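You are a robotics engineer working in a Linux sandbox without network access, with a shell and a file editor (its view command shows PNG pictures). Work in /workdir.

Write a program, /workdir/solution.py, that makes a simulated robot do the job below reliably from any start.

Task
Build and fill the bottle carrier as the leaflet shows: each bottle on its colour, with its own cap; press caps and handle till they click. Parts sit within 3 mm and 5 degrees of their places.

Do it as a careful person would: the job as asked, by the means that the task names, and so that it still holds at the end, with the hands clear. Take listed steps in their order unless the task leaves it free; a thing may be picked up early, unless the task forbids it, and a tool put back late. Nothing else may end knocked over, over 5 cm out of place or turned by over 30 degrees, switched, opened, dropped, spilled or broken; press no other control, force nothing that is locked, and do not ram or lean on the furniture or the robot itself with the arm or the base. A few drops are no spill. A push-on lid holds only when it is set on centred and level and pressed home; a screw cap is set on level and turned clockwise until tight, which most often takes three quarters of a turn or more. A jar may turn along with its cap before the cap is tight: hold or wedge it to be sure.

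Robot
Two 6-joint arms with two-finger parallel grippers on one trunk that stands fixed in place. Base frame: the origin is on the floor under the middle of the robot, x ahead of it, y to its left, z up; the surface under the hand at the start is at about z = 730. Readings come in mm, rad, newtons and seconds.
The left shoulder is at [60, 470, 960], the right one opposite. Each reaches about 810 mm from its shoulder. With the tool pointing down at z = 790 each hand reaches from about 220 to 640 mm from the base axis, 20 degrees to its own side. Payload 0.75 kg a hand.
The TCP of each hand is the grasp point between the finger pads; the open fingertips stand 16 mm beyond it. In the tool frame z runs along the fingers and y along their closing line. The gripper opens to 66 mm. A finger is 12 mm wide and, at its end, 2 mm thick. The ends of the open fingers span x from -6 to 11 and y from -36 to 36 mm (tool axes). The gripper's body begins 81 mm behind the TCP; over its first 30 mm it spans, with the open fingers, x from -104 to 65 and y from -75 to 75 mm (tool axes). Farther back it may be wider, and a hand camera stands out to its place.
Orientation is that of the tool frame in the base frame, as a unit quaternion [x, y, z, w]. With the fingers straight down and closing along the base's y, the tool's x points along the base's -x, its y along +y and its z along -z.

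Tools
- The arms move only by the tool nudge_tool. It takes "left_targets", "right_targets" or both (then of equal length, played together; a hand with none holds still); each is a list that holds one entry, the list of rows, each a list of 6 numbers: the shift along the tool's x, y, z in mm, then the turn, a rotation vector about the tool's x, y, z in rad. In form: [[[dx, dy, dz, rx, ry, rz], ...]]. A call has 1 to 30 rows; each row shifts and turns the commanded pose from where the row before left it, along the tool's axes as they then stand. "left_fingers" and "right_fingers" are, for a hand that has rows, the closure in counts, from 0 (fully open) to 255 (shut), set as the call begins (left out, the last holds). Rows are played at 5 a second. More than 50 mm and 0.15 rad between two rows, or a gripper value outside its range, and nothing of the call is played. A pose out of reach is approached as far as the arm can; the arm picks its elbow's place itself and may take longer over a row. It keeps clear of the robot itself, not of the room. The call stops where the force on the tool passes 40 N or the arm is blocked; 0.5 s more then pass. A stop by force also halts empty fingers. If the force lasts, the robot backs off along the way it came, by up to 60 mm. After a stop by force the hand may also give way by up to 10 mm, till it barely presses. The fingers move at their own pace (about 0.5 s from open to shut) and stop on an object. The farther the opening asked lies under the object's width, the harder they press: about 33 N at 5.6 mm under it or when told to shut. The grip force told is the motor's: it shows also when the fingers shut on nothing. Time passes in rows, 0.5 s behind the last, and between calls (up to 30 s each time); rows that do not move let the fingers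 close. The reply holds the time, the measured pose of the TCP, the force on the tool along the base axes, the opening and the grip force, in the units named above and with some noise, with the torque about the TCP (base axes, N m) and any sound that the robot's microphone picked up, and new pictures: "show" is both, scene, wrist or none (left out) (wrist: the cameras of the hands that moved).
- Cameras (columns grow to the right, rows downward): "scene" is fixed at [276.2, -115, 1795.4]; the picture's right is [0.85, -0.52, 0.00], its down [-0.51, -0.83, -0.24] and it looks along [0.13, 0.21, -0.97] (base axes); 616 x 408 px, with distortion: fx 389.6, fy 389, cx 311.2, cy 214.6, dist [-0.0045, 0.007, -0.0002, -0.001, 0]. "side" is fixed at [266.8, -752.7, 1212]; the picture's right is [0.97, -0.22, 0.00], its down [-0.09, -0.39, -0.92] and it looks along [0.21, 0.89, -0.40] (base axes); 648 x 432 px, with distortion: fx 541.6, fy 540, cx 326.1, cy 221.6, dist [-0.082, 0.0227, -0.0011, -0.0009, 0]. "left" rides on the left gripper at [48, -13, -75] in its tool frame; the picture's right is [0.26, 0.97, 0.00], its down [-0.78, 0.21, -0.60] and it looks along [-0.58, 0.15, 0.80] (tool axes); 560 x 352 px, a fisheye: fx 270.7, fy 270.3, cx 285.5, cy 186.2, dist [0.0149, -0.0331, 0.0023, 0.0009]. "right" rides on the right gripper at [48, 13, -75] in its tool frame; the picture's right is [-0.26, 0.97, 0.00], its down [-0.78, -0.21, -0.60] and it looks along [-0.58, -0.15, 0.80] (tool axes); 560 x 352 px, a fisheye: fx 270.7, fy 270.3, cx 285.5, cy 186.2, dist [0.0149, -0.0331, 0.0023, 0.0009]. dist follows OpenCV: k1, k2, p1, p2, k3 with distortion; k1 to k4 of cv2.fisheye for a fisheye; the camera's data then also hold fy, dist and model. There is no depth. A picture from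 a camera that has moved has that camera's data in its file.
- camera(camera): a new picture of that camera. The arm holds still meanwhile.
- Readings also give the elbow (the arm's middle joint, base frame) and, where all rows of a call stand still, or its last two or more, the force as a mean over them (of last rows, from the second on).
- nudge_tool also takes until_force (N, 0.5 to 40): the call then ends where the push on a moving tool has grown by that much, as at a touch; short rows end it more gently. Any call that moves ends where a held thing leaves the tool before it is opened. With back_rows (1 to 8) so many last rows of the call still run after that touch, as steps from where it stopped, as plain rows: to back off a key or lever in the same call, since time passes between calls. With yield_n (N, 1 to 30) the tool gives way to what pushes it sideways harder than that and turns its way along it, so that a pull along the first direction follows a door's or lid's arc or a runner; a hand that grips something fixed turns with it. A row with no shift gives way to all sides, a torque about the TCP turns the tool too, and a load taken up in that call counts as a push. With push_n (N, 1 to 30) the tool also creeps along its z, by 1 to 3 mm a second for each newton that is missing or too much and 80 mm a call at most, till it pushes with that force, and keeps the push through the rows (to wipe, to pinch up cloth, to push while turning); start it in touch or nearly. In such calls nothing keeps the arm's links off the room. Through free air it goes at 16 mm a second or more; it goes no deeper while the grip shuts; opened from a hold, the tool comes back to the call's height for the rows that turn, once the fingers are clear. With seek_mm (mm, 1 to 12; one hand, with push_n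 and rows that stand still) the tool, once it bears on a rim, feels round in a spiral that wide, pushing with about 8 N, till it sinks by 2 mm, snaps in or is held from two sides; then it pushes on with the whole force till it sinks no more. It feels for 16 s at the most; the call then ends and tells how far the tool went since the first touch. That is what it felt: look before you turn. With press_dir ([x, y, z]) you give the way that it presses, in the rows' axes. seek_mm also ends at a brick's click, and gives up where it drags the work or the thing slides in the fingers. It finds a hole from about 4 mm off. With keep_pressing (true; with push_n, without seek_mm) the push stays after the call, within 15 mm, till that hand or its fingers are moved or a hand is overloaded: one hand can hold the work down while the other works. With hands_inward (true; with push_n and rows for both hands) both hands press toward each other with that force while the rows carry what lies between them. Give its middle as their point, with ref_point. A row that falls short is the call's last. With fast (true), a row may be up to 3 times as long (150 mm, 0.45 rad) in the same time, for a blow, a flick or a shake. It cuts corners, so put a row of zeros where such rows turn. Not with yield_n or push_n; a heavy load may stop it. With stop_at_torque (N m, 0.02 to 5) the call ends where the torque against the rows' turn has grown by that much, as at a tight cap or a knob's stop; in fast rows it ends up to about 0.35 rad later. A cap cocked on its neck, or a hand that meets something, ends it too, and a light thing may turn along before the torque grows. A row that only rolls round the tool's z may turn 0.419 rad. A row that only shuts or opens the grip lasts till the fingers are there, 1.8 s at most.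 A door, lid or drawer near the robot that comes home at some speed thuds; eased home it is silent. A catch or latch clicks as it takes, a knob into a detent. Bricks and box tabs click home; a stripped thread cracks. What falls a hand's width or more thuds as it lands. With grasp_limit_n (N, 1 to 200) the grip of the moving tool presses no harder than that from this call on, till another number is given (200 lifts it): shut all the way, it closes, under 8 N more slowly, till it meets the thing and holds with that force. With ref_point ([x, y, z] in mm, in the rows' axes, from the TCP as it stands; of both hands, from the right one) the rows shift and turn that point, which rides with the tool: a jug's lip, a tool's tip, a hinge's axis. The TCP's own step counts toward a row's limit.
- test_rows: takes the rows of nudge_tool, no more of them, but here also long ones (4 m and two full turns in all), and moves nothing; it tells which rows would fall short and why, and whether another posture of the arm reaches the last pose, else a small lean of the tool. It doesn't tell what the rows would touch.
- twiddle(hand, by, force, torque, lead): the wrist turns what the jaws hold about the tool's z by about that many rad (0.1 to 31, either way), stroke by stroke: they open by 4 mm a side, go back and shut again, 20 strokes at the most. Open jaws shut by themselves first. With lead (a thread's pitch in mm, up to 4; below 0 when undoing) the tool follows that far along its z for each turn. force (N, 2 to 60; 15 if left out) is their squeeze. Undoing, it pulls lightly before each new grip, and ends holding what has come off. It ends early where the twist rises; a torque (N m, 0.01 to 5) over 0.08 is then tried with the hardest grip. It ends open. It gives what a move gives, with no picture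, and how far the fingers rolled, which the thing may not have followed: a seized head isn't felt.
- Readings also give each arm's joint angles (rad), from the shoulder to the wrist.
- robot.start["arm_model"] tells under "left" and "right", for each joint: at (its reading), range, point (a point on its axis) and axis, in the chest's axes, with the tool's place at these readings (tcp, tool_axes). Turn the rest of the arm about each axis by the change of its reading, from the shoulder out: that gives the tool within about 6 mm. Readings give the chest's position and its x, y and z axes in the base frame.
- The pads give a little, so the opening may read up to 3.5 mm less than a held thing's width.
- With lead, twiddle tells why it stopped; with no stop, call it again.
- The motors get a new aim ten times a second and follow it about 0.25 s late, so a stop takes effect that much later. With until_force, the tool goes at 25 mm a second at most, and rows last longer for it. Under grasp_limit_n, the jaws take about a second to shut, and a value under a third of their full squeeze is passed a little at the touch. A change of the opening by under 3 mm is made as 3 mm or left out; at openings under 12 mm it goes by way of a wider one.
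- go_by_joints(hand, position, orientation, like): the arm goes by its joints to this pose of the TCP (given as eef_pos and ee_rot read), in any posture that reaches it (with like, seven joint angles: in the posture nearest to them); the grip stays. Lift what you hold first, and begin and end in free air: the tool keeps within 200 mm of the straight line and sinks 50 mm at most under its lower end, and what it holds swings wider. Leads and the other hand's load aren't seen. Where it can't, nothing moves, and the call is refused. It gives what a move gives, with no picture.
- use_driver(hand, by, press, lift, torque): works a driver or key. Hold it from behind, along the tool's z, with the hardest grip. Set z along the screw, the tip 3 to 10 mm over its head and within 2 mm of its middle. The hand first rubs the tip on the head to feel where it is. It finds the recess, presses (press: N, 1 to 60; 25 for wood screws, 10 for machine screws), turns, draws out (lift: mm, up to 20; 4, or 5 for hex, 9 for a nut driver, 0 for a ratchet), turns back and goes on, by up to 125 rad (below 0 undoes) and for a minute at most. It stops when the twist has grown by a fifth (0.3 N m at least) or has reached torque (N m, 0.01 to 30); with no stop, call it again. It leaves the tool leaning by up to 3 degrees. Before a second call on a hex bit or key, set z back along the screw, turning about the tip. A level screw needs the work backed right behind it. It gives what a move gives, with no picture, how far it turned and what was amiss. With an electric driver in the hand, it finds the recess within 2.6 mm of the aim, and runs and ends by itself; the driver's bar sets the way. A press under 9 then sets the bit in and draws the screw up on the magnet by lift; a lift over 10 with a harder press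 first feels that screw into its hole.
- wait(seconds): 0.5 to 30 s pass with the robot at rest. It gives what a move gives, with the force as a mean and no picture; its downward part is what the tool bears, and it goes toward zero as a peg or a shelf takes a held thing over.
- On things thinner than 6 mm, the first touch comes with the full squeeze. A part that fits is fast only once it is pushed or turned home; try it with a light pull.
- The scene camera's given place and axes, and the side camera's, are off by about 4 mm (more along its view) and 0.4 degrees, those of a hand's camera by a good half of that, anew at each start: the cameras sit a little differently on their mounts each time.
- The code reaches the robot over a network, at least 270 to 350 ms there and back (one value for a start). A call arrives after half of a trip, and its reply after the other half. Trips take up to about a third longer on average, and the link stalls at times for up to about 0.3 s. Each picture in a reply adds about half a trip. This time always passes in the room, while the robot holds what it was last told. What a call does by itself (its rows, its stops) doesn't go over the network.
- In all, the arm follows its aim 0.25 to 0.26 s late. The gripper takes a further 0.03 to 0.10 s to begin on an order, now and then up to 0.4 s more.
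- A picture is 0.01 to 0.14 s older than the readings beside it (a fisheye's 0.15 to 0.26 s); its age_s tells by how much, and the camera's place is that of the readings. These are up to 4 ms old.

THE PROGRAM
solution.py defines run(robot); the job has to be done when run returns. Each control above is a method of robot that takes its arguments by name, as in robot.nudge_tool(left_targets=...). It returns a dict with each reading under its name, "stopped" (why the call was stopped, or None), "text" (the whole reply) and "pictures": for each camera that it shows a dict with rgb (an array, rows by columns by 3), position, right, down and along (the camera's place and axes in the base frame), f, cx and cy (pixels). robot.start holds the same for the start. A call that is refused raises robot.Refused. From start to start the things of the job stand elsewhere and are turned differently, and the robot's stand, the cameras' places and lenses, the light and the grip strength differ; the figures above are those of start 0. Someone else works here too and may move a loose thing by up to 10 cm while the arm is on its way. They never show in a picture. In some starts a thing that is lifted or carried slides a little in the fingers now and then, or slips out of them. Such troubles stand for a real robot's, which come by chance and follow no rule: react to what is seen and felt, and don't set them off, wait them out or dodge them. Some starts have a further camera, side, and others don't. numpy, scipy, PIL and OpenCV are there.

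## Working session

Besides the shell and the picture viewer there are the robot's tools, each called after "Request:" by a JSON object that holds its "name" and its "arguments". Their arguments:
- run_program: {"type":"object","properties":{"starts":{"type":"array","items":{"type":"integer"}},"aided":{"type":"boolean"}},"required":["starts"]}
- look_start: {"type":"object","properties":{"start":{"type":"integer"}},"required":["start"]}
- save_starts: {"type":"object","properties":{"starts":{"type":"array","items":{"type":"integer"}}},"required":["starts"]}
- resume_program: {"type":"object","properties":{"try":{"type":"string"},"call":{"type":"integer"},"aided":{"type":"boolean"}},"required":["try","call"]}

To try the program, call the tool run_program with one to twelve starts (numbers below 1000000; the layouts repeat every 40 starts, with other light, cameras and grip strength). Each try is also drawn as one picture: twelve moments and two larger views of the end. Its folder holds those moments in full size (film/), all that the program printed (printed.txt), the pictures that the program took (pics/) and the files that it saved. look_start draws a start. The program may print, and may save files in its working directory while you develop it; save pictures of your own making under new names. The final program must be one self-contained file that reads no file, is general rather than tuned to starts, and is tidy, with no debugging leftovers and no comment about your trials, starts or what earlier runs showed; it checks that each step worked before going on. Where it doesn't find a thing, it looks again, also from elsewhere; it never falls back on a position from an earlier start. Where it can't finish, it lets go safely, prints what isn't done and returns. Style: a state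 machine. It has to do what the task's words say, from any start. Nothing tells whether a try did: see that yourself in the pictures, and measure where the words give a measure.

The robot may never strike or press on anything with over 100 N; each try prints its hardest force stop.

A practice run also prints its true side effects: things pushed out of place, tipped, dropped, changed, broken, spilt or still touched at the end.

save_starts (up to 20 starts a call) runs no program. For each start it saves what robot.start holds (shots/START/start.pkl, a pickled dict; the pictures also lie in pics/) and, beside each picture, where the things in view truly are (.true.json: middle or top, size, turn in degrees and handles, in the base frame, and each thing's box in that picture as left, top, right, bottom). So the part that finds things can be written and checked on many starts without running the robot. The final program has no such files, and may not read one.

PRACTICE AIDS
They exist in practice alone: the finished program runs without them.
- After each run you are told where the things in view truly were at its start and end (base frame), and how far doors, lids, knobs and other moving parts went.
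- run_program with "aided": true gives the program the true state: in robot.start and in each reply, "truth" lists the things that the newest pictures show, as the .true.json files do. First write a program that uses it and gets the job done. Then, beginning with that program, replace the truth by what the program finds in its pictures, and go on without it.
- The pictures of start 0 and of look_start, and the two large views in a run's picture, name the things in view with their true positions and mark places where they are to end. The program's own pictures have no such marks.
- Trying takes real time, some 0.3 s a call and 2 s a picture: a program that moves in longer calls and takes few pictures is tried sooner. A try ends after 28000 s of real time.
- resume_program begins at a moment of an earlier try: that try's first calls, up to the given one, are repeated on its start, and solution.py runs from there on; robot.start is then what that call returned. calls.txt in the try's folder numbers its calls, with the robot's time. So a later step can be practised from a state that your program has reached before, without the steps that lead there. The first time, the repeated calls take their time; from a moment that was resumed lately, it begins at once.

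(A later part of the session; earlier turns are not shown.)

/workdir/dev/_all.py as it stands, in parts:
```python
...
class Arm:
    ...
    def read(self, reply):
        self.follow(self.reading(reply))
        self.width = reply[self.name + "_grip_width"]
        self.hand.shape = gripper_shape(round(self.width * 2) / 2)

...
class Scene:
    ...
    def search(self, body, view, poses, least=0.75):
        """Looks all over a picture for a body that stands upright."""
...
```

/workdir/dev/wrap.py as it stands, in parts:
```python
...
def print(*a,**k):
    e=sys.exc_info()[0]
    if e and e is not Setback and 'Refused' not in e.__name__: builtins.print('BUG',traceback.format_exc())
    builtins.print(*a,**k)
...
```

Request:
{"name": "run_program", "arguments": {"starts": [76,77,78,79,80,81,82,83,84,85,86,87]}}

```text
start 76: the program ran to its end; ended at 1347 s after 730 calls; force stops 0; side effects: none; picture: runs/043_start76/film.png
truly, at the start (base frame, mm): plywood carrier base middle [501.0, 101.0, 755.0], turned 85.0 degrees; long divider middle [582.0, -188.0, 766.0], turned -94.0 degrees; short divider middle [530.0, -140.0, 766.0], turned -94.0 degrees; short divider middle [475.0, -136.0, 766.0], turned -94.0 degrees; picnic name plate middle [492.0, -261.0, 765.0], turned -94.0 degrees; red juice bottle middle [577.0, 394.0, 789.0], turned -90.0 degrees; orange juice bottle middle [654.0, 471.0, 789.0], turned -90.0 degrees; yellow juice bottle middle [578.0, 318.0, 789.0], turned -90.0 degrees; green juice bottle middle [655.0, 319.0, 789.0], turned -90.0 degrees; blue juice bottle middle [577.0, 470.0, 789.0], turned -90.0 degrees; purple juice bottle middle [654.0, 395.0, 789.0], turned -90.0 degrees; red juice cap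 middle [516.0, 306.0, 744.0], turned -90.0 degrees; orange juice cap middle [300.0, 316.0, 738.0], turned -94.0 degrees; yellow juice cap middle [515.0, 446.0, 744.0], turned -90.0 degrees; green juice cap middle [467.0, 482.0, 744.0], turned -90.0 degrees; blue juice cap middle [515.0, 376.0, 744.0], turned -90.0 degrees
truly, at the end (base frame, mm): plywood carrier base middle [315.0, 33.0, 755.0], turned 93.0 degrees; long divider middle [311.0, 33.0, 767.0], turned -87.0 degrees; short divider middle [313.0, 0.0, 767.0], turned -177.0 degrees; short divider middle [310.0, 65.0, 767.0], turned -177.0 degrees; picnic name plate middle [385.0, 37.0, 771.0], turned 92.0 degrees; red juice bottle middle [281.0, -33.0, 790.0], turned -132.0 degrees; orange juice bottle middle [277.0, 31.0, 790.0], turned -147.0 degrees; yellow juice bottle middle [275.0, 95.0, 790.0], turned -131.0 degrees; green juice bottle middle [347.0, -28.0, 790.0], turned -147.0 degrees; blue juice bottle middle [344.0, 34.0, 790.0], turned -132.0 degrees; purple juice bottle middle [340.0, 99.0, 790.0], turned -131.0 degrees; red juice cap middle [281.0, -33.0, 842.0], turned -102.0 degrees; orange juice cap middle [277.0, 31.0, 842.0], turned -121.0 degrees; yellow juice cap middle [275.0, 95.0, 842.0], turned -140.0 degrees; green juice cap middle [347.0, -28.0, 842.0], turned 153.0 degrees; blue juice cap middle [344.0, 34.0, 842.0], turned -132.0 degrees

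start 77: the program ran to its end; ended at 1340 s after 757 calls; force stops 0; side effects: none; picture: runs/043_start77/film.png
truly, at the start (base frame, mm): plywood carrier base middle [489.0, 30.0, 755.0], turned -13.0 degrees; long divider middle [570.0, -258.0, 766.0], turned -87.0 degrees; short divider middle [512.0, -217.0, 766.0], turned -87.0 degrees; short divider middle [457.0, -220.0, 766.0], turned -87.0 degrees; picnic name plate middle [490.0, -341.0, 765.0], turned -87.0 degrees; red juice bottle middle [586.0, 288.0, 789.0], turned -93.0 degrees; orange juice bottle middle [667.0, 360.0, 789.0], turned -93.0 degrees; yellow juice bottle middle [582.0, 212.0, 789.0], turned -93.0 degrees; green juice bottle middle [659.0, 208.0, 789.0], turned -93.0 degrees; blue juice bottle middle [590.0, 364.0, 789.0], turned -93.0 degrees; purple juice bottle middle [663.0, 284.0, 789.0], turned -93.0 degrees; red juice cap middle [520.0, 203.0, 744.0], turned -93.0 degrees; orange juice cap middle [364.0, 186.0, 738.0], turned -144.0 degrees; yellow juice cap middle [527.0, 343.0, 744.0], turned -93.0 degrees; green juice cap middle [469.0, 364.0, 744.0], turned -72.0 degrees; blue juice cap middle [524.0, 273.0, 744.0], turned -93.0 degrees
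truly, at the end (base frame, mm): plywood carrier base middle [314.0, 21.0, 755.0], turned -86.0 degrees; long divider middle [318.0, 21.0, 767.0], turned -86.0 degrees; short divider middle [315.0, 53.0, 767.0], turned -176.0 degrees; short divider middle [321.0, -12.0, 767.0], turned -176.0 degrees; picnic name plate middle [244.0, 16.0, 771.0], turned -86.0 degrees; red juice bottle middle [346.0, 87.0, 790.0], turned -119.0 degrees; orange juice bottle middle [350.0, 23.0, 790.0], turned -119.0 degrees; yellow juice bottle middle [357.0, -41.0, 790.0], turned -89.0 degrees; green juice bottle middle [280.0, 82.0, 790.0], turned -118.0 degrees; blue juice bottle middle [285.0, 18.0, 790.0], turned -134.0 degrees; purple juice bottle middle [290.0, -47.0, 790.0], turned -150.0 degrees; red juice cap middle [346.0, 87.0, 842.0], turned -74.0 degrees; orange juice cap middle [350.0, 23.0, 842.0], turned -155.0 degrees; yellow juice cap middle [357.0, -41.0, 842.0], turned -164.0 degrees; green juice cap middle [280.0, 82.0, 842.0], turned -113.0 degrees; blue juice cap middle [285.0, 18.0, 842.0], turned -132.0 degrees

start 78: the program ran to its end; ended at 1378 s after 756 calls; force stops 0; side effects: none; picture: runs/043_start78/film.png
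truly, at the start (base frame, mm): plywood carrier base middle [422.0, -4.0, 755.0], turned -140.0 degrees; long divider middle [530.0, -285.0, 766.0], turned -90.0 degrees; short divider middle [475.0, -240.0, 766.0], turned -90.0 degrees; short divider middle [420.0, -240.0, 766.0], turned -90.0 degrees; picnic name plate middle [445.0, -363.0, 765.0], turned -90.0 degrees; red juice bottle middle [525.0, 275.0, 789.0], turned -90.0 degrees; orange juice bottle middle [602.0, 351.0, 789.0], turned -90.0 degrees; yellow juice bottle middle [525.0, 199.0, 789.0], turned -90.0 degrees; green juice bottle middle [602.0, 199.0, 789.0], turned -90.0 degrees; blue juice bottle middle [525.0, 351.0, 789.0], turned -90.0 degrees; purple juice bottle middle [602.0, 275.0, 789.0], turned -90.0 degrees; red juice cap middle [437.0, 226.0, 744.0], turned 164.0 degrees; orange juice cap middle [264.0, 263.0, 738.0], turned 93.0 degrees; yellow juice cap middle [463.0, 327.0, 744.0], turned -90.0 degrees; green juice cap middle [415.0, 363.0, 744.0], turned -90.0 degrees; blue juice cap middle [402.0, 303.0, 744.0], turned -130.0 degrees
truly, at the end (base frame, mm): plywood carrier base middle [302.0, 22.0, 755.0], turned -91.0 degrees; long divider middle [306.0, 22.0, 767.0], turned -91.0 degrees; short divider middle [306.0, 54.0, 767.0], turned 179.0 degrees; short divider middle [305.0, -10.0, 767.0], turned 179.0 degrees; picnic name plate middle [232.0, 24.0, 771.0], turned -91.0 degrees; red juice bottle middle [340.0, 85.0, 790.0], turned -107.0 degrees; orange juice bottle middle [340.0, 21.0, 790.0], turned -107.0 degrees; yellow juice bottle middle [338.0, -43.0, 790.0], turned -91.0 degrees; green juice bottle middle [275.0, 85.0, 790.0], turned -137.0 degrees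; blue juice bottle middle [274.0, 23.0, 790.0], turned -121.0 degrees; purple juice bottle middle [270.0, -42.0, 790.0], turned -167.0 degrees; red juice cap middle [340.0, 85.0, 842.0], turned 147.0 degrees; orange juice cap middle [340.0, 21.0, 842.0], turned 77.0 degrees; yellow juice cap middle [338.0, -43.0, 842.0], turned -76.0 degrees; green juice cap middle [275.0, 85.0, 842.0], turned 149.0 degrees; blue juice cap middle [274.0, 23.0, 842.0], turned -177.0 degrees

start 79: the program ran to its end; ended at 1269 s after 724 calls; force stops 0; side effects: none; picture: runs/043_start79/film.png
truly, at the start (base frame, mm): plywood carrier base middle [465.0, 111.0, 755.0], turned 2.0 degrees; long divider middle [539.0, -197.0, 766.0], turned -95.0 degrees; short divider middle [488.0, -147.0, 766.0], turned -95.0 degrees; short divider middle [433.0, -142.0, 766.0], turned -95.0 degrees; picnic name plate middle [447.0, -267.0, 765.0], turned -95.0 degrees; red juice bottle middle [525.0, 375.0, 789.0], turned -90.0 degrees; orange juice bottle middle [602.0, 451.0, 789.0], turned -90.0 degrees; yellow juice bottle middle [525.0, 299.0, 789.0], turned -90.0 degrees; green juice bottle middle [602.0, 299.0, 789.0], turned -90.0 degrees; blue juice bottle middle [525.0, 451.0, 789.0], turned -90.0 degrees; purple juice bottle middle [602.0, 375.0, 789.0], turned -90.0 degrees; red juice cap middle [463.0, 287.0, 744.0], turned -90.0 degrees; orange juice cap middle [299.0, 214.0, 738.0], turned -38.0 degrees; yellow juice cap middle [439.0, 413.0, 744.0], turned -180.0 degrees; green juice cap middle [415.0, 463.0, 744.0], turned -90.0 degrees; blue juice cap middle [463.0, 357.0, 744.0], turned -90.0 degrees
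truly, at the end (base frame, mm): plywood carrier base middle [317.0, 31.0, 755.0], turned 89.0 degrees; long divider middle [313.0, 31.0, 767.0], turned -91.0 degrees; short divider middle [312.0, -1.0, 767.0], turned 179.0 degrees; short divider middle [312.0, 63.0, 767.0], turned 179.0 degrees; picnic name plate middle [387.0, 29.0, 771.0], turned 89.0 degrees; red juice bottle middle [278.0, -33.0, 790.0], turned -151.0 degrees; orange juice bottle middle [280.0, 32.0, 790.0], turned -150.0 degrees; yellow juice bottle middle [282.0, 96.0, 790.0], turned -120.0 degrees; green juice bottle middle [346.0, -35.0, 790.0], turned -145.0 degrees; blue juice bottle middle [346.0, 30.0, 790.0], turned -136.0 degrees; purple juice bottle middle [345.0, 95.0, 790.0], turned -121.0 degrees; red juice cap middle [278.0, -33.0, 842.0], turned -90.0 degrees; orange juice cap middle [280.0, 32.0, 842.0], turned -52.0 degrees; yellow juice cap middle [282.0, 96.0, 842.0], turned 136.0 degrees; green juice cap middle [346.0, -35.0, 842.0], turned 150.0 degrees; blue juice cap middle [346.0, 30.0, 842.0], turned -136.0 degrees

start 80: the program ran to its end; ended at 1298 s after 738 calls; force stops 0; side effects: none; picture: runs/043_start80/film.png
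truly, at the start (base frame, mm): plywood carrier base middle [528.0, 112.0, 755.0], turned -91.0 degrees; long divider middle [578.0, -170.0, 766.0], turned -88.0 degrees; short divider middle [522.0, -127.0, 766.0], turned -88.0 degrees; short divider middle [467.0, -128.0, 766.0], turned -88.0 degrees; picnic name plate middle [496.0, -250.0, 765.0], turned -88.0 degrees; red juice bottle middle [575.0, 375.0, 789.0], turned -90.0 degrees; orange juice bottle middle [652.0, 451.0, 789.0], turned -90.0 degrees; yellow juice bottle middle [575.0, 299.0, 789.0], turned -90.0 degrees; green juice bottle middle [652.0, 299.0, 789.0], turned -90.0 degrees; blue juice bottle middle [575.0, 451.0, 789.0], turned -90.0 degrees; purple juice bottle middle [652.0, 375.0, 789.0], turned -90.0 degrees; red juice cap middle [513.0, 287.0, 744.0], turned -90.0 degrees; orange juice cap middle [319.0, 287.0, 738.0], turned -78.0 degrees; yellow juice cap middle [513.0, 427.0, 744.0], turned -90.0 degrees; green juice cap middle [465.0, 463.0, 744.0], turned -90.0 degrees; blue juice cap middle [507.0, 345.0, 744.0], turned -23.0 degrees
truly, at the end (base frame, mm): plywood carrier base middle [313.0, 31.0, 755.0], turned -86.0 degrees; long divider middle [318.0, 32.0, 767.0], turned -86.0 degrees; short divider middle [315.0, 63.0, 767.0], turned -176.0 degrees; short divider middle [320.0, 0.0, 767.0], turned -176.0 degrees; picnic name plate middle [242.0, 27.0, 771.0], turned -86.0 degrees; red juice bottle middle [347.0, 97.0, 790.0], turned -117.0 degrees; orange juice bottle middle [351.0, 34.0, 790.0], turned -131.0 degrees; yellow juice bottle middle [355.0, -29.0, 790.0], turned -130.0 degrees; green juice bottle middle [282.0, 94.0, 790.0], turned -131.0 degrees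; blue juice bottle middle [285.0, 28.0, 790.0], turned -131.0 degrees; purple juice bottle middle [288.0, -34.0, 790.0], turned -161.0 degrees; red juice cap middle [347.0, 97.0, 842.0], turned -70.0 degrees; orange juice cap middle [351.0, 34.0, 842.0], turned -90.0 degrees; yellow juice cap middle [355.0, -29.0, 842.0], turned -115.0 degrees; green juice cap middle [282.0, 94.0, 842.0], turned 125.0 degrees; blue juice cap middle [285.0, 28.0, 842.0], turned -79.0 degrees

start 81: the program ran to its end; ended at 1315 s after 764 calls; force stops 0; side effects: none; picture: runs/043_start81/film.png
truly, at the start (base frame, mm): plywood carrier base middle [578.0, 63.0, 755.0], turned 5.0 degrees; long divider middle [584.0, -193.0, 766.0], turned -96.0 degrees; short divider middle [533.0, -143.0, 766.0], turned -96.0 degrees; short divider middle [479.0, -138.0, 766.0], turned -96.0 degrees; picnic name plate middle [491.0, -262.0, 765.0], turned -96.0 degrees; red juice bottle middle [575.0, 375.0, 789.0], turned -90.0 degrees; orange juice bottle middle [652.0, 451.0, 789.0], turned -90.0 degrees; yellow juice bottle middle [575.0, 299.0, 789.0], turned -90.0 degrees; green juice bottle middle [652.0, 299.0, 789.0], turned -90.0 degrees; blue juice bottle middle [575.0, 451.0, 789.0], turned -90.0 degrees; purple juice bottle middle [652.0, 375.0, 789.0], turned -90.0 degrees; red juice cap middle [497.0, 299.0, 744.0], turned 107.0 degrees; orange juice cap middle [377.0, 278.0, 738.0], turned 72.0 degrees; yellow juice cap middle [517.0, 463.0, 744.0], turned 97.0 degrees; green juice cap middle [465.0, 463.0, 744.0], turned -90.0 degrees; blue juice cap middle [513.0, 357.0, 744.0], turned -90.0 degrees
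truly, at the end (base frame, mm): plywood carrier base middle [309.0, 30.0, 755.0], turned 86.0 degrees; long divider middle [305.0, 30.0, 767.0], turned -94.0 degrees; short divider middle [302.0, -1.0, 767.0], turned 176.0 degrees; short divider middle [306.0, 62.0, 767.0], turned 176.0 degrees; picnic name plate middle [379.0, 26.0, 771.0], turned 86.0 degrees; red juice bottle middle [267.0, -30.0, 790.0], turned -139.0 degrees; orange juice bottle middle [272.0, 33.0, 790.0], turned -150.0 degrees; yellow juice bottle middle [276.0, 97.0, 790.0], turned -124.0 degrees; green juice bottle middle [333.0, -35.0, 790.0], turned -154.0 degrees; blue juice bottle middle [338.0, 27.0, 790.0], turned -138.0 degrees; purple juice bottle middle [341.0, 93.0, 790.0], turned -139.0 degrees; red juice cap middle [267.0, -30.0, 842.0], turned 58.0 degrees; orange juice cap middle [272.0, 33.0, 842.0], turned 37.0 degrees; yellow juice cap middle [276.0, 97.0, 842.0], turned 97.0 degrees; green juice cap middle [333.0, -35.0, 842.0], turned 132.0 degrees; blue juice cap middle [338.0, 27.0, 842.0], turned -139.0 degrees

start 82: the program ran to its end; ended at 1360 s after 729 calls; force stops 0; side effects: none; picture: runs/043_start82/film.png
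truly, at the start (base frame, mm): plywood carrier base middle [530.0, 72.0, 755.0], turned -173.0 degrees; long divider middle [521.0, -169.0, 766.0], turned -91.0 degrees; short divider middle [467.0, -123.0, 766.0], turned -91.0 degrees; short divider middle [412.0, -122.0, 766.0], turned -91.0 degrees; picnic name plate middle [435.0, -246.0, 765.0], turned -91.0 degrees; red juice bottle middle [525.0, 375.0, 789.0], turned -90.0 degrees; orange juice bottle middle [602.0, 451.0, 789.0], turned -90.0 degrees; yellow juice bottle middle [525.0, 299.0, 789.0], turned -90.0 degrees; green juice bottle middle [602.0, 299.0, 789.0], turned -90.0 degrees; blue juice bottle middle [525.0, 451.0, 789.0], turned -90.0 degrees; purple juice bottle middle [602.0, 375.0, 789.0], turned -90.0 degrees; red juice cap middle [463.0, 287.0, 744.0], turned -90.0 degrees; orange juice cap middle [239.0, 312.0, 738.0], turned 112.0 degrees; yellow juice cap middle [463.0, 427.0, 744.0], turned -90.0 degrees; green juice cap middle [415.0, 463.0, 744.0], turned -90.0 degrees; blue juice cap middle [463.0, 357.0, 744.0], turned -90.0 degrees
truly, at the end (base frame, mm): plywood carrier base middle [290.0, 47.0, 755.0], turned 89.0 degrees; long divider middle [286.0, 47.0, 767.0], turned -91.0 degrees; short divider middle [284.0, 14.0, 767.0], turned 179.0 degrees; short divider middle [286.0, 79.0, 767.0], turned 179.0 degrees; picnic name plate middle [359.0, 45.0, 771.0], turned 89.0 degrees; red juice bottle middle [251.0, -19.0, 790.0], turned -122.0 degrees; orange juice bottle middle [252.0, 47.0, 790.0], turned -156.0 degrees; yellow juice bottle middle [253.0, 112.0, 790.0], turned -122.0 degrees; green juice bottle middle [318.0, -18.0, 790.0], turned -158.0 degrees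; blue juice bottle middle [320.0, 45.0, 790.0], turned -141.0 degrees; purple juice bottle middle [321.0, 109.0, 790.0], turned -137.0 degrees; red juice cap middle [251.0, -19.0, 842.0], turned -92.0 degrees; orange juice cap middle [252.0, 47.0, 842.0], turned 51.0 degrees; yellow juice cap middle [253.0, 112.0, 842.0], turned -152.0 degrees; green juice cap middle [318.0, -18.0, 842.0], turned 131.0 degrees; blue juice cap middle [320.0, 45.0, 842.0], turned -138.0 degrees

start 83: the program ran to its end; ended at 1422 s after 774 calls; force stops 0; side effects: none; picture: runs/043_start83/film.png
truly, at the start (base frame, mm): plywood carrier base middle [558.0, 110.0, 755.0], turned -96.0 degrees; long divider middle [574.0, -182.0, 766.0], turned -87.0 degrees; short divider middle [516.0, -140.0, 766.0], turned -87.0 degrees; short divider middle [461.0, -143.0, 766.0], turned -87.0 degrees; picnic name plate middle [493.0, -264.0, 765.0], turned -87.0 degrees; red juice bottle middle [593.0, 379.0, 789.0], turned -88.0 degrees; orange juice bottle middle [667.0, 458.0, 789.0], turned -88.0 degrees; yellow juice bottle middle [596.0, 303.0, 789.0], turned -88.0 degrees; green juice bottle middle [673.0, 306.0, 789.0], turned -88.0 degrees; blue juice bottle middle [590.0, 455.0, 789.0], turned -88.0 degrees; purple juice bottle middle [670.0, 382.0, 789.0], turned -88.0 degrees; red juice cap middle [535.0, 289.0, 744.0], turned -88.0 degrees; orange juice cap middle [485.0, 323.0, 744.0], turned -88.0 degrees; yellow juice cap middle [529.0, 429.0, 744.0], turned -88.0 degrees; green juice cap middle [480.0, 463.0, 744.0], turned -88.0 degrees; blue juice cap middle [532.0, 359.0, 744.0], turned -88.0 degrees
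truly, at the end (base frame, mm): plywood carrier base middle [312.0, 36.0, 755.0], turned -88.0 degrees; long divider middle [316.0, 37.0, 767.0], turned -88.0 degrees; short divider middle [315.0, 69.0, 767.0], turned -177.0 degrees; short divider middle [317.0, 4.0, 767.0], turned -178.0 degrees; picnic name plate middle [242.0, 34.0, 771.0], turned -88.0 degrees; red juice bottle middle [345.0, 104.0, 790.0], turned -116.0 degrees; orange juice bottle middle [350.0, 38.0, 790.0], turned -130.0 degrees; yellow juice bottle middle [352.0, -26.0, 790.0], turned -131.0 degrees; green juice bottle middle [280.0, 100.0, 790.0], turned -131.0 degrees; blue juice bottle middle [283.0, 35.0, 790.0], turned -131.0 degrees; purple juice bottle middle [285.0, -29.0, 790.0], turned -146.0 degrees; red juice cap middle [345.0, 104.0, 842.0], turned -84.0 degrees; orange juice cap middle [350.0, 38.0, 842.0], turned -131.0 degrees; yellow juice cap middle [352.0, -26.0, 842.0], turned -131.0 degrees; green juice cap middle [280.0, 100.0, 842.0], turned 138.0 degrees; blue juice cap middle [283.0, 35.0, 842.0], turned -129.0 degrees

start 84: the program ran to its end; ended at 1277 s after 687 calls; force stops 0; side effects: none; picture: runs/043_start84/film.png
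truly, at the start (base frame, mm): plywood carrier base middle [562.0, 120.0, 755.0], turned -86.0 degrees; long divider middle [571.0, -178.0, 766.0], turned -89.0 degrees; short divider middle [516.0, -134.0, 766.0], turned -89.0 degrees; short divider middle [461.0, -134.0, 766.0], turned -89.0 degrees; picnic name plate middle [487.0, -257.0, 765.0], turned -89.0 degrees; red juice bottle middle [583.0, 388.0, 789.0], turned -88.0 degrees; orange juice bottle middle [657.0, 467.0, 789.0], turned -88.0 degrees; yellow juice bottle middle [586.0, 312.0, 789.0], turned -88.0 degrees; green juice bottle middle [663.0, 315.0, 789.0], turned -88.0 degrees; blue juice bottle middle [580.0, 464.0, 789.0], turned -88.0 degrees; purple juice bottle middle [660.0, 391.0, 789.0], turned -88.0 degrees; red juice cap middle [525.0, 297.0, 744.0], turned -88.0 degrees; orange juice cap middle [407.0, 212.0, 738.0], turned -137.0 degrees; yellow juice cap middle [519.0, 437.0, 744.0], turned -88.0 degrees; green juice cap middle [469.0, 471.0, 744.0], turned -88.0 degrees; blue juice cap middle [522.0, 367.0, 744.0], turned -88.0 degrees
truly, at the end (base frame, mm): plywood carrier base middle [306.0, 31.0, 755.0], turned -89.0 degrees; long divider middle [310.0, 32.0, 767.0], turned -89.0 degrees; short divider middle [310.0, 63.0, 767.0], turned -179.0 degrees; short divider middle [311.0, -1.0, 767.0], turned -179.0 degrees; picnic name plate middle [234.0, 30.0, 771.0], turned -89.0 degrees; red juice bottle middle [342.0, 96.0, 790.0], turned -117.0 degrees; orange juice bottle middle [344.0, 32.0, 790.0], turned -128.0 degrees; yellow juice bottle middle [344.0, -31.0, 790.0], turned -132.0 degrees; green juice bottle middle [276.0, 94.0, 790.0], turned -132.0 degrees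; blue juice bottle middle [278.0, 30.0, 790.0], turned -125.0 degrees; purple juice bottle middle [279.0, -35.0, 790.0], turned -162.0 degrees; red juice cap middle [342.0, 96.0, 842.0], turned -86.0 degrees; orange juice cap middle [344.0, 32.0, 842.0], turned -152.0 degrees; yellow juice cap middle [344.0, -31.0, 842.0], turned -118.0 degrees; green juice cap middle [276.0, 94.0, 842.0], turned -87.0 degrees; blue juice cap middle [278.0, 30.0, 842.0], turned -131.0 degrees

start 85: the program ran to its end; ended at 1275 s after 695 calls; force stops 0; side effects: none; picture: runs/043_start85/film.png
truly, at the start (base frame, mm): plywood carrier base middle [518.0, 18.0, 755.0], turned -12.0 degrees; long divider middle [528.0, -281.0, 766.0], turned -87.0 degrees; short divider middle [470.0, -240.0, 766.0], turned -87.0 degrees; short divider middle [415.0, -243.0, 766.0], turned -87.0 degrees; picnic name plate middle [448.0, -365.0, 765.0], turned -87.0 degrees; red juice bottle middle [525.0, 275.0, 789.0], turned -90.0 degrees; orange juice bottle middle [602.0, 351.0, 789.0], turned -90.0 degrees; yellow juice bottle middle [525.0, 199.0, 789.0], turned -90.0 degrees; green juice bottle middle [602.0, 199.0, 789.0], turned -90.0 degrees; blue juice bottle middle [499.0, 361.0, 789.0], turned 137.0 degrees; purple juice bottle middle [602.0, 275.0, 789.0], turned -90.0 degrees; red juice cap middle [463.0, 187.0, 744.0], turned -90.0 degrees; orange juice cap middle [300.0, 181.0, 738.0], turned 177.0 degrees; yellow juice cap middle [430.0, 309.0, 744.0], turned 75.0 degrees; green juice cap middle [384.0, 416.0, 738.0], turned -104.0 degrees; blue juice cap middle [463.0, 257.0, 744.0], turned -90.0 degrees
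truly, at the end (base frame, mm): plywood carrier base middle [311.0, 20.0, 755.0], turned -87.0 degrees; long divider middle [315.0, 20.0, 767.0], turned -87.0 degrees; short divider middle [313.0, 52.0, 767.0], turned -177.0 degrees; short divider middle [316.0, -12.0, 767.0], turned -177.0 degrees; picnic name plate middle [239.0, 18.0, 771.0], turned -87.0 degrees; red juice bottle middle [345.0, 86.0, 790.0], turned -117.0 degrees; orange juice bottle middle [349.0, 22.0, 790.0], turned -132.0 degrees; yellow juice bottle middle [353.0, -43.0, 790.0], turned -87.0 degrees; green juice bottle middle [279.0, 83.0, 790.0], turned -87.0 degrees; blue juice bottle middle [281.0, 19.0, 790.0], turned 109.0 degrees; purple juice bottle middle [286.0, -44.0, 790.0], turned -147.0 degrees; red juice cap middle [345.0, 86.0, 842.0], turned -70.0 degrees; orange juice cap middle [349.0, 22.0, 842.0], turned 168.0 degrees; yellow juice cap middle [353.0, -43.0, 842.0], turned -14.0 degrees; green juice cap middle [279.0, 83.0, 842.0], turned -116.0 degrees; blue juice cap middle [281.0, 19.0, 842.0], turned -120.0 degrees

start 86: the program ran to its end; ended at 1325 s after 742 calls; force stops 0; side effects: none; picture: runs/043_start86/film.png
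truly, at the start (base frame, mm): plywood carrier base middle [521.0, 40.0, 755.0], turned -9.0 degrees; long divider middle [576.0, -239.0, 766.0], turned -92.0 degrees; short divider middle [523.0, -191.0, 766.0], turned -92.0 degrees; short divider middle [468.0, -189.0, 766.0], turned -92.0 degrees; picnic name plate middle [488.0, -313.0, 765.0], turned -92.0 degrees; red juice bottle middle [575.0, 325.0, 789.0], turned -90.0 degrees; orange juice bottle middle [652.0, 401.0, 789.0], turned -90.0 degrees; yellow juice bottle middle [575.0, 249.0, 789.0], turned -90.0 degrees; green juice bottle middle [652.0, 249.0, 789.0], turned -90.0 degrees; blue juice bottle middle [575.0, 401.0, 789.0], turned -90.0 degrees; purple juice bottle middle [652.0, 325.0, 789.0], turned -90.0 degrees; red juice cap middle [513.0, 237.0, 744.0], turned -90.0 degrees; orange juice cap middle [335.0, 239.0, 738.0], turned -19.0 degrees; yellow juice cap middle [513.0, 377.0, 744.0], turned -90.0 degrees; green juice cap middle [465.0, 413.0, 744.0], turned -90.0 degrees; blue juice cap middle [513.0, 307.0, 744.0], turned -90.0 degrees
truly, at the end (base frame, mm): plywood carrier base middle [310.0, 22.0, 755.0], turned -87.0 degrees; long divider middle [314.0, 22.0, 767.0], turned -87.0 degrees; short divider middle [313.0, 54.0, 767.0], turned -177.0 degrees; short divider middle [316.0, -10.0, 767.0], turned -177.0 degrees; picnic name plate middle [239.0, 18.0, 771.0], turned -87.0 degrees; red juice bottle middle [345.0, 87.0, 790.0], turned -118.0 degrees; orange juice bottle middle [347.0, 23.0, 790.0], turned -132.0 degrees; yellow juice bottle middle [351.0, -40.0, 790.0], turned -87.0 degrees; green juice bottle middle [279.0, 84.0, 790.0], turned -133.0 degrees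; blue juice bottle middle [282.0, 21.0, 790.0], turned -132.0 degrees; purple juice bottle middle [284.0, -42.0, 790.0], turned -162.0 degrees; red juice cap middle [345.0, 87.0, 842.0], turned -72.0 degrees; orange juice cap middle [347.0, 23.0, 842.0], turned -34.0 degrees; yellow juice cap middle [351.0, -40.0, 842.0], turned -88.0 degrees; green juice cap middle [279.0, 84.0, 842.0], turned -88.0 degrees; blue juice cap middle [282.0, 21.0, 842.0], turned -133.0 degrees

start 87: the program ran to its end; ended at 1383 s after 773 calls; force stops 0; side effects: none; picture: runs/043_start87/film.png
truly, at the start (base frame, mm): plywood carrier base middle [508.0, -3.0, 755.0], turned -95.0 degrees; long divider middle [530.0, -285.0, 766.0], turned -90.0 degrees; short divider middle [475.0, -240.0, 766.0], turned -90.0 degrees; short divider middle [420.0, -240.0, 766.0], turned -90.0 degrees; picnic name plate middle [445.0, -363.0, 765.0], turned -90.0 degrees; red juice bottle middle [539.0, 275.0, 789.0], turned -92.0 degrees; orange juice bottle middle [618.0, 349.0, 789.0], turned -92.0 degrees; yellow juice bottle middle [537.0, 199.0, 789.0], turned -92.0 degrees; green juice bottle middle [614.0, 197.0, 789.0], turned -92.0 degrees; blue juice bottle middle [541.0, 351.0, 789.0], turned -92.0 degrees; purple juice bottle middle [616.0, 273.0, 789.0], turned -92.0 degrees; red juice cap middle [474.0, 189.0, 744.0], turned -92.0 degrees; orange juice cap middle [278.0, 260.0, 738.0], turned 91.0 degrees; yellow juice cap middle [415.0, 302.0, 744.0], turned -66.0 degrees; green juice cap middle [431.0, 367.0, 744.0], turned -92.0 degrees; blue juice cap middle [476.0, 259.0, 744.0], turned -92.0 degrees
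truly, at the end (base frame, mm): plywood carrier base middle [315.0, 15.0, 755.0], turned -92.0 degrees; long divider middle [319.0, 15.0, 767.0], turned -92.0 degrees; short divider middle [320.0, 47.0, 767.0], turned 178.0 degrees; short divider middle [318.0, -17.0, 767.0], turned 178.0 degrees; picnic name plate middle [244.0, 17.0, 771.0], turned -92.0 degrees; red juice bottle middle [354.0, 78.0, 790.0], turned -123.0 degrees; orange juice bottle middle [353.0, 15.0, 790.0], turned -108.0 degrees; yellow juice bottle middle [351.0, -51.0, 790.0], turned -93.0 degrees; green juice bottle middle [288.0, 79.0, 790.0], turned -139.0 degrees; blue juice bottle middle [286.0, 16.0, 790.0], turned -123.0 degrees; purple juice bottle middle [284.0, -47.0, 790.0], turned -153.0 degrees; red juice cap middle [354.0, 78.0, 842.0], turned -63.0 degrees; orange juice cap middle [353.0, 15.0, 842.0], turned 75.0 degrees; yellow juice cap middle [351.0, -51.0, 842.0], turned -128.0 degrees; green juice cap middle [288.0, 79.0, 842.0], turned 147.0 degrees; blue juice cap middle [286.0, 16.0, 842.0], turned -123.0 degrees
```

```bash
cd /workdir; for s in 76 77 78 79 80 81 82 83 84 85 86 87; do f=runs/043_start$s/out.txt; echo "--- $s snaps $(grep -c 'heard: snap' $f) other: $(grep 'TXT' $f | grep -v 'heard: snap' | cut -c1-100 | head -3 | tr '\n' ';')"; grep -v '^ \|^==\|^END\|^CHECK' $f | cut -c1-150; done; cat dev/err.py
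```

```text
--- 76 snaps 7 other: 
MODE 1
EMULATED carrier error 64
grasp: the yellow cap is not as it was seen
EMULATED handle error 1.653066763627045 12.024611410063638
insert: the handle has passed by its seat
The carrier is built and filled.
--- 77 snaps 7 other: 
MODE 2
EMULATED carrier error -64
carry: the carrier was not where it had been
EMULATED handle error -2.3199744482235234 7.052220766540412
The carrier is built and filled.
--- 78 snaps 7 other: 
MODE 2
EMULATED carrier error 64
carry: the carrier was not where it had been
EMULATED handle error 0.16086432945841533 -10.816062369244111
insert: the handle has passed by its seat
The carrier is built and filled.
--- 79 snaps 7 other: 
MODE 0
EMULATED handle error 0.9205283495186625 -11.221552434332024
The carrier is built and filled.
--- 80 snaps 7 other: 
MODE 1
EMULATED carrier error 64
EMULATED handle error 1.9653894984297722 8.224438193535509
The carrier is built and filled.
--- 81 snaps 7 other: 
MODE 0
EMULATED handle error 2.297449119135245 -8.044428979595589
The carrier is built and filled.
--- 82 snaps 7 other: 
MODE 2
EMULATED carrier error 64
carry: the carrier was not where it had been
grasp: the blue cap is not as it was seen
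EMULATED handle error 0.11221420641261837 -6.587074485688089
The carrier is built and filled.
--- 83 snaps 7 other: 
MODE 2
EMULATED carrier error 64
carry: the carrier was not where it had been
grasp: the orange bottle is not as it was seen
grasp: the orange bottle is not as it was seen
grasp: the orange bottle is not as it was seen
EMULATED handle error 1.9150887431455947 12.35872034830342
insert: the handle has passed by its seat
The carrier is built and filled.
--- 84 snaps 7 other: 
MODE 0
EMULATED handle error 0.44741951067820107 6.683138719404195
The carrier is built and filled.
--- 85 snaps 7 other: 
MODE 0
grasp: the orange cap is not as it was seen
EMULATED handle error -0.55625908526256 6.721495375311539
The carrier is built and filled.
--- 86 snaps 7 other: 
MODE 0
EMULATED handle error 1.7189235000773104 -5.762946450359427
The carrier is built and filled.
--- 87 snaps 7 other: 
MODE 1
EMULATED carrier error -64
EMULATED handle error -1.2117945883373618 -6.238157118611179
The carrier is built and filled.
"""bottle errors from the reported end positions: each line = start, base x y yaw, then x y of red orange yellow green blue purple"""
import sys,numpy as np
D=np.array([(64.*(i%3-1),33. if i<3 else -33.) for i in range(6)])
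for l in sys.stdin:
    v=[float(x) for x in l.split()]
    if not v: continue
    s,bx,by,yaw=v[:4]; P=np.reshape(v[4:],(6,2)); best=None
    def err(a):
        R=np.array([[np.cos(a),-np.sin(a)],[np.sin(a),np.cos(a)]]); return (P-[bx,by])@R-[0,4.5]-D
    e=err(np.radians(yaw)); n=np.linalg.norm(e,axis=1)
    print(int(s),n.round(1),'max',n.max().round(1),'mean',e.mean(0).round(1))
```

```bash
cd /workdir; python dev/err.py <<'E'
76 315 33 93 281 -33 277 31 275 95 347 -28 344 34 340 99
77 314 21 -86 346 87 350 23 357 -41 280 82 285 18 290 -47
78 302 22 -91 340 85 340 21 338 -43 275 85 274 23 270 -42
79 317 31 89 278 -33 280 32 282 96 346 -35 346 30 345 95
80 313 31 -86 347 97 351 34 355 -29 282 94 285 28 288 -34
81 309 30 86 267 -30 272 33 276 97 333 -35 338 27 341 93
82 290 47 89 251 -19 252 47 253 112 318 -18 320 45 321 109
83 312 36 -88 345 104 350 38 352 -26 280 100 283 35 285 -29
84 306 31 -89 342 96 344 32 344 -31 276 94 278 30 279 -35
85 311 20 -87 345 86 349 22 353 -43 279 83 281 19 286 -44
86 310 22 -87 345 87 347 23 351 -40 279 84 282 21 284 -42
87 315 15 -92 354 78 353 15 351 -51 288 79 286 16 284 -47
E
```

```text
76 [0.2 0.6 0.8 1.4 0.7 0.6] max 1.4 mean [ 0.2 -0.2]
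77 [1.1 1.5 1.4 1.4 1.2 2.2] max 2.2 mean [ 0.9 -0.6]
78 [0.7 0.6 0.5 1.5 0.7 2.4] max 2.4 mean [ 0.4 -0.3]
79 [0.8 0.6 1.4 2.2 0.7 1.7] max 2.2 mean [-0.2 -0.3]
80 [1.2 0.7 1.2 2.2 1.1 1.3] max 2.2 mean [-0.3  0.5]
81 [1.2 0.6 0.5 0.8 1.2 1.5] max 1.5 mean [0.5 0. ]
82 [2.7 0.8 0.7 0.8 2.1 2. ] max 2.7 mean [-1.1 -0.4]
83 [3.5 0.9 0.7 1.6 0.5 0.8] max 3.5 mean [-0.9 -0.6]
84 [0.5 0.6 1.5 0.6 0.7 1.6] max 1.6 mean [ 0.1 -0. ]
85 [0.2 0.6 1.6 0.6 1.6 1.4] max 1.6 mean [-0.3  0. ]
86 [1.3 1.1 0.2 0.9 0.7 1.7] max 1.7 mean [0.1 0.2]
87 [0.8 1.4 1.1 1.2 0.5 1. ] max 1.4 mean [-0.2 -0.2]
```

```bash
cd /workdir; cat > dev/bstat.py <<'E'
import re,sys,numpy as np
np.set_printoptions(suppress=True,precision=1,linewidth=200)
C='red orange yellow green blue purple'.split(); D=np.array([(64.*(i%3-1),33. if i<3 else -33.) for i in range(6)])
num=lambda s:np.array([float(x) for x in re.findall(r'-?\d+\.?\d*',s)])
T={int(l.split()[0]):num(l)[1:] for l in open(sys.argv[2]) if l.strip()}
ALL=[]
for s,v in T.items():
    t=open(f'runs/{sys.argv[1]}_start{s}/out.txt').read()
    c=num(re.search(r'END carrier (.*)',t)[1]); a=np.radians(c[3]); R=np.array([[np.cos(a),-np.sin(a)],[np.sin(a),np.cos(a)]])
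    B=np.array([(num(re.search(f'END {k} bottle (.*)',t)[1])[:2]-c[:2])@R for k in C])-D
    a=np.radians(np.clip(c[3],v[2]-.5,v[2]+.5)); R=np.array([[np.cos(a),-np.sin(a)],[np.sin(a),np.cos(a)]])
    E=(v[3:].reshape(6,2)-v[:2])@R-[0,4.5]-D
    print('start',s,'yaw',c[3],v[2])
    for i,k in enumerate(C):
        pl=[num(x)[:2] for x in re.findall(f'CHECK {k} bottle \w+ \w+ (\[.*?\])',t)]
        cp=[num(x)[:2] for x in re.findall(f'CHECK {k} cap \w+ \w+ \[.*?\] (\[.*?\])',t)]
        ALL.append((*pl[-1],*cp[0],*cp[-1],*B[i],*E[i]))
        if max(np.hypot(*B[i]),np.hypot(*E[i]))>1.8: print('  ',k,'placed',*pl,'capped',*cp,'end',B[i],'true',E[i],np.hypot(*E[i]).round(1))
A=np.array(ALL); np.set_printoptions(precision=2)
print('rms placed, cap on, pressed, end, true',np.sqrt((A**2).mean(0)),'\nmean',A.mean(0)); print('true-end',(A[:,8:]-A[:,6:8]).mean(0),(A[:,8:]-A[:,6:8]).std(0))
E
cat > dev/t043.txt <<'E'
76 315 33 93 281 -33 277 31 275 95 347 -28 344 34 340 99
77 314 21 -86 346 87 350 23 357 -41 280 82 285 18 290 -47
78 302 22 -91 340 85 340 21 338 -43 275 85 274 23 270 -42
79 317 31 89 278 -33 280 32 282 96 346 -35 346 30 345 95
80 313 31 -86 347 97 351 34 355 -29 282 94 285 28 288 -34
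81 309 30 86 267 -30 272 33 276 97 333 -35 338 27 341 93
82 290 47 89 251 -19 252 47 253 112 318 -18 320 45 321 109
83 312 36 -88 345 104 350 38 352 -26 280 100 283 35 285 -29
84 306 31 -89 342 96 344 32 344 -31 276 94 278 30 279 -35
85 311 20 -87 345 86 349 22 353 -43 279 83 281 19 286 -44
86 310 22 -87 345 87 347 23 351 -40 279 84 282 21 284 -42
87 315 15 -92 354 78 353 15 351 -51 288 79 286 16 284 -47
E
python dev/bstat.py 043 dev/t043.txt 2>&1 | grep -v Warn
```

```text
  pl=[num(x)[:2] for x in re.findall(f'CHECK {k} bottle \w+ \w+ (\[.*?\])',t)]
  cp=[num(x)[:2] for x in re.findall(f'CHECK {k} cap \w+ \w+ \[.*?\] (\[.*?\])',t)]
start 76 yaw 93.3 93.0
   green placed [1.2 0.1] capped [2.7 0.9] [1.8 0.1] end [2.  0.2] true [1.3 0.1] 1.3
start 77 yaw -85.6 -86.0
   purple placed [0.7 0.2] capped [1.3 0.5] [1.7 0.5] end [1.4 0.5] true [ 2.  -0.6] 2.1
start 78 yaw -91.6 -91.0
   green placed [ 0.8 -0.8] [1.6 0.4] capped [ 0.9 -1.1] [ 1.3 -1.1] end [1.8 0.3] true [ 1.7 -0.1] 1.7
   purple placed [ 0.8 -1.1] capped [ 0.6 -1.3] [ 1.1 -1.3] end [ 0.6 -1.4] true [ 0.8 -1.8] 2.0
start 79 yaw 89.6 89.0
   yellow placed [ 0.6 -0.5] capped [ 0.7 -1. ] [ 0.8 -1.4] end [-0.  -0.9] true [ 0.7 -1.9] 2.1
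   green placed [-0.5 -0.8] capped [-0.2 -1.2] [-1.  -1.7] end [-1.2 -1.2] true [-1.7 -1.1] 2.0
   purple placed [0.5 1. ] capped [1.6 1.5] [0.9 1.3] end [0.5 2.1] true [0.2 1.1] 1.1
start 80 yaw -85.9 -86.0
   green placed [-0.8  0.8] capped [-0.7  1.2] [-0.5  1.8] end [-0.3  1.6] true [-1.1  2.1] 2.3
start 81 yaw 86.5 86.0
start 82 yaw 88.1 89.0
   red placed [-0.8 -0.5] capped [-2.3 -0.2] [-2.  -0.1] end [-1.4  0.1] true [-3.  -0.2] 3.0
   blue placed [-0.2 -0.7] capped [-0.7 -0.5] [-0.9 -1.1] end [-1.3 -0.8] true [-1.2 -1.5] 2.0
start 83 yaw -88.0 -88.0
   red placed [-0.7 -0.1] capped [-1.5 -0.8] [-1.5 -0.9] end [-1.3 -1.2] true [-2.8 -2.1] 3.5
start 84 yaw -89.3 -89.0
   purple placed [0.6 0.4] capped [1.2 0.5] [1.5 0.7] end [0.9 0.4] true [1.7 0.7] 1.8
start 85 yaw -87.2 -87.0
   yellow placed [-0.   0.9] capped [-0.3  1.1] [1.1 1.6] end [1.4 1.3] true [1.  1.4] 1.7
start 86 yaw -87.3 -87.0
start 87 yaw -91.6 -92.0
   purple placed [-1.   1.4] [-0.9  0.4] capped [-1.5 -0.3] [-1. -0.] end [-1.9 -0.2] true [-1.2 -0.8] 1.4
rms placed, cap on, pressed, end, true [0.56 0.59 0.86 0.72 0.81 0.82 0.87 0.72 0.98 0.84] 
mean [-0.04  0.06 -0.02  0.1   0.12  0.14  0.11  0.08 -0.05 -0.15]
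true-end [-0.16 -0.23] [0.57 0.53]
```

```bash
cd /workdir; grep -n "^==\|^CHECK\|^grasp" runs/043_start83/out.txt | cut -c1-120 | sed -n '30,200p' | grep -v "choose\|release\| check " | head -110
```

```text
432:CHECK short divider True False [-0.2 -0.2 -0.6  0.3 -0.1 -0.3] 
434:== 185 grasp name plate t=401 real=420 cpu=34
447:== 194 carry name plate t=420 real=434 cpu=35
470:== 201 insert name plate t=430 real=451 cpu=37
507:CHECK name plate True False [-0.1  0.7 -0.1  0.1 -0.1 -0.2] 
509:== 218 grasp green bottle t=451 real=483 cpu=39
523:== 229 carry green bottle t=480 real=502 cpu=39
552:== 239 insert green bottle t=503 real=529 cpu=42
562:== 248 centre green bottle t=515 real=539 cpu=42
579:CHECK green bottle True False [-0.7 -0.6 -0.  -0.  -0.  -0. ] 
581:== 253 grasp purple bottle t=520 real=547 cpu=43
591:== 264 carry purple bottle t=544 real=565 cpu=43
611:== 274 insert purple bottle t=568 real=593 cpu=45
615:== 277 centre purple bottle t=573 real=598 cpu=45
632:CHECK purple bottle True False [ 1.  -0.7 -0.  -0.  -0.   0. ] 
634:== 285 grasp orange bottle t=581 real=610 cpu=46
640:grasp: the orange bottle is not as it was seen
641:== 288 recover orange bottle t=589 real=615 cpu=47
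642:== 288 locate orange bottle t=589 real=615 cpu=47
678:== 295 grasp orange bottle t=607 real=629 cpu=49
688:grasp: the orange bottle is not as it was seen
689:== 301 recover orange bottle t=620 real=638 cpu=50
692:== 303 locate orange bottle t=624 real=641 cpu=50
704:== 307 grasp orange bottle t=636 real=650 cpu=51
710:grasp: the orange bottle is not as it was seen
711:== 311 recover orange bottle t=643 real=655 cpu=51
712:== 311 locate orange bottle t=643 real=655 cpu=51
724:== 314 grasp orange bottle t=648 real=659 cpu=52
739:== 325 carry orange bottle t=666 real=674 cpu=52
767:== 334 insert orange bottle t=686 real=699 cpu=55
774:== 340 centre orange bottle t=695 real=707 cpu=55
793:CHECK orange bottle True False [-0.2  0.9  0.  -0.   0.  -0. ] 
795:== 347 grasp yellow bottle t=702 real=717 cpu=56
814:== 356 carry yellow bottle t=720 real=732 cpu=57
838:== 365 insert yellow bottle t=742 real=759 cpu=59
843:== 369 centre yellow bottle t=748 real=764 cpu=59
860:CHECK yellow bottle True False [-0.   0.3 -0.  -0.  -0.  -0. ] 
862:== 375 grasp red bottle t=754 real=773 cpu=60
879:== 384 carry red bottle t=773 real=787 cpu=61
905:== 392 insert red bottle t=787 real=805 cpu=63
914:== 400 centre red bottle t=797 real=815 cpu=63
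932:CHECK red bottle True False [-0.7 -0.1  0.   0.  -0.  -0. ] 
934:== 406 grasp blue bottle t=803 real=824 cpu=65
942:== 414 carry blue bottle t=822 real=839 cpu=65
969:== 421 insert blue bottle t=834 real=856 cpu=67
977:== 428 centre blue bottle t=844 real=864 cpu=67
995:CHECK blue bottle True False [ 0.5  0.1 -0.   0.  -0.   0. ] 
997:== 434 grasp red cap t=849 real=873 cpu=69
1010:== 443 carry red cap t=867 real=887 cpu=69
1037:== 451 insert red cap t=878 real=904 cpu=71
1060:CHECK red cap True False [-0.1  0.1  1.1  0.1  1.  -0. ] [-1.5 -0.8  0. ]
1061:== 462 press red cap t=890 real=918 cpu=72
1082:CHECK red cap True True [-0.  0.  0.  0. -0.  0.] [-1.5 -0.9  0. ]
1084:== 473 grasp orange cap t=905 real=936 cpu=73
1099:== 482 carry orange cap t=922 real=950 cpu=74
1126:== 491 insert orange cap t=945 real=984 cpu=76
1149:CHECK orange cap True False [-0.1 -0.2  0.7  0.3  1.7 -0. ] [-0.1  0.9 -0. ]
1150:== 501 press orange cap t=956 real=998 cpu=77
1173:CHECK orange cap True True [ 0.  0. -0. -0.  0.  0.] [ 0.   1.2 -0. ]
1175:== 513 grasp yellow cap t=972 real=1016 cpu=78
1187:== 522 carry yellow cap t=992 real=1031 cpu=78
1205:== 532 insert yellow cap t=1018 real=1064 cpu=80
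1226:CHECK yellow cap True False [ 0.1 -0.1  1.2  0.4  0.8 -0. ] [-1.1 -0.3 -0. ]
1227:== 543 press yellow cap t=1030 real=1079 cpu=81
1250:CHECK yellow cap True True [ 0. -0. -0.  0.  0. -0.] [-0.1  0.2 -0. ]
1252:== 556 grasp green cap t=1047 real=1097 cpu=82
1262:== 567 carry green cap t=1070 real=1114 cpu=82
1281:== 575 insert green cap t=1084 real=1135 cpu=84
1305:CHECK green cap True False [-0.   0.1  1.2  0.   1.6 -0. ] [-0.4 -0.7 -0. ]
1306:== 589 press green cap t=1099 real=1153 cpu=85
1325:CHECK green cap True True [ 0.  0.  0. -0.  0. -0.] [-0.3 -0.4 -0. ]
1327:== 600 grasp blue cap t=1113 real=1167 cpu=86
1336:== 609 carry blue cap t=1131 real=1181 cpu=86
1361:== 618 insert blue cap t=1152 real=1212 cpu=88
1384:CHECK blue cap True False [-0.   0.1  1.2 -0.6  0.9  0. ] [0.4 0.4 0. ]
1385:== 628 press blue cap t=1164 real=1226 cpu=89
1406:CHECK blue cap True True [ 0.  0. -0. -0.  0.  0.] [0.4 0.5 0. ]
1408:== 639 grasp purple cap t=1178 real=1244 cpu=90
1417:== 648 carry purple cap t=1198 real=1259 cpu=91
1444:== 658 insert purple cap t=1224 real=1295 cpu=93
1465:CHECK purple cap True False [-0.   0.1  1.   0.2  1.5 -0. ] [ 0.9 -0.3  0. ]
1466:== 667 press purple cap t=1234 real=1308 cpu=94
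1489:CHECK purple cap True True [-0.  0.  0.  0.  0. -0.] [ 1.  -0.4  0. ]
1491:== 680 inspect purple cap t=1250 real=1328 cpu=95
1512:== 687 grasp handle t=1276 real=1346 cpu=96
1526:== 701 carry handle t=1298 real=1362 cpu=96
1548:== 709 insert handle t=1314 real=1385 cpu=99
1566:== 724 recover handle t=1332 real=1410 cpu=99
1568:== 725 carry handle t=1333 real=1412 cpu=99
1592:== 733 insert handle t=1343 real=1428 cpu=102
1621:CHECK handle True False [-0.8  2.   0.5  0.6  0.3  0.1] 
1622:== 750 press handle t=1362 real=1458 cpu=103
1647:CHECK handle True True [-0. -0.  0. -0. -0. -0.] 
1649:== 765 inspect handle t=1383 real=1482 cpu=103
1670:== 773 finish handle t=1414 real=1503 cpu=105
1672:== 774 report handle t=1422 real=1507 cpu=105
```

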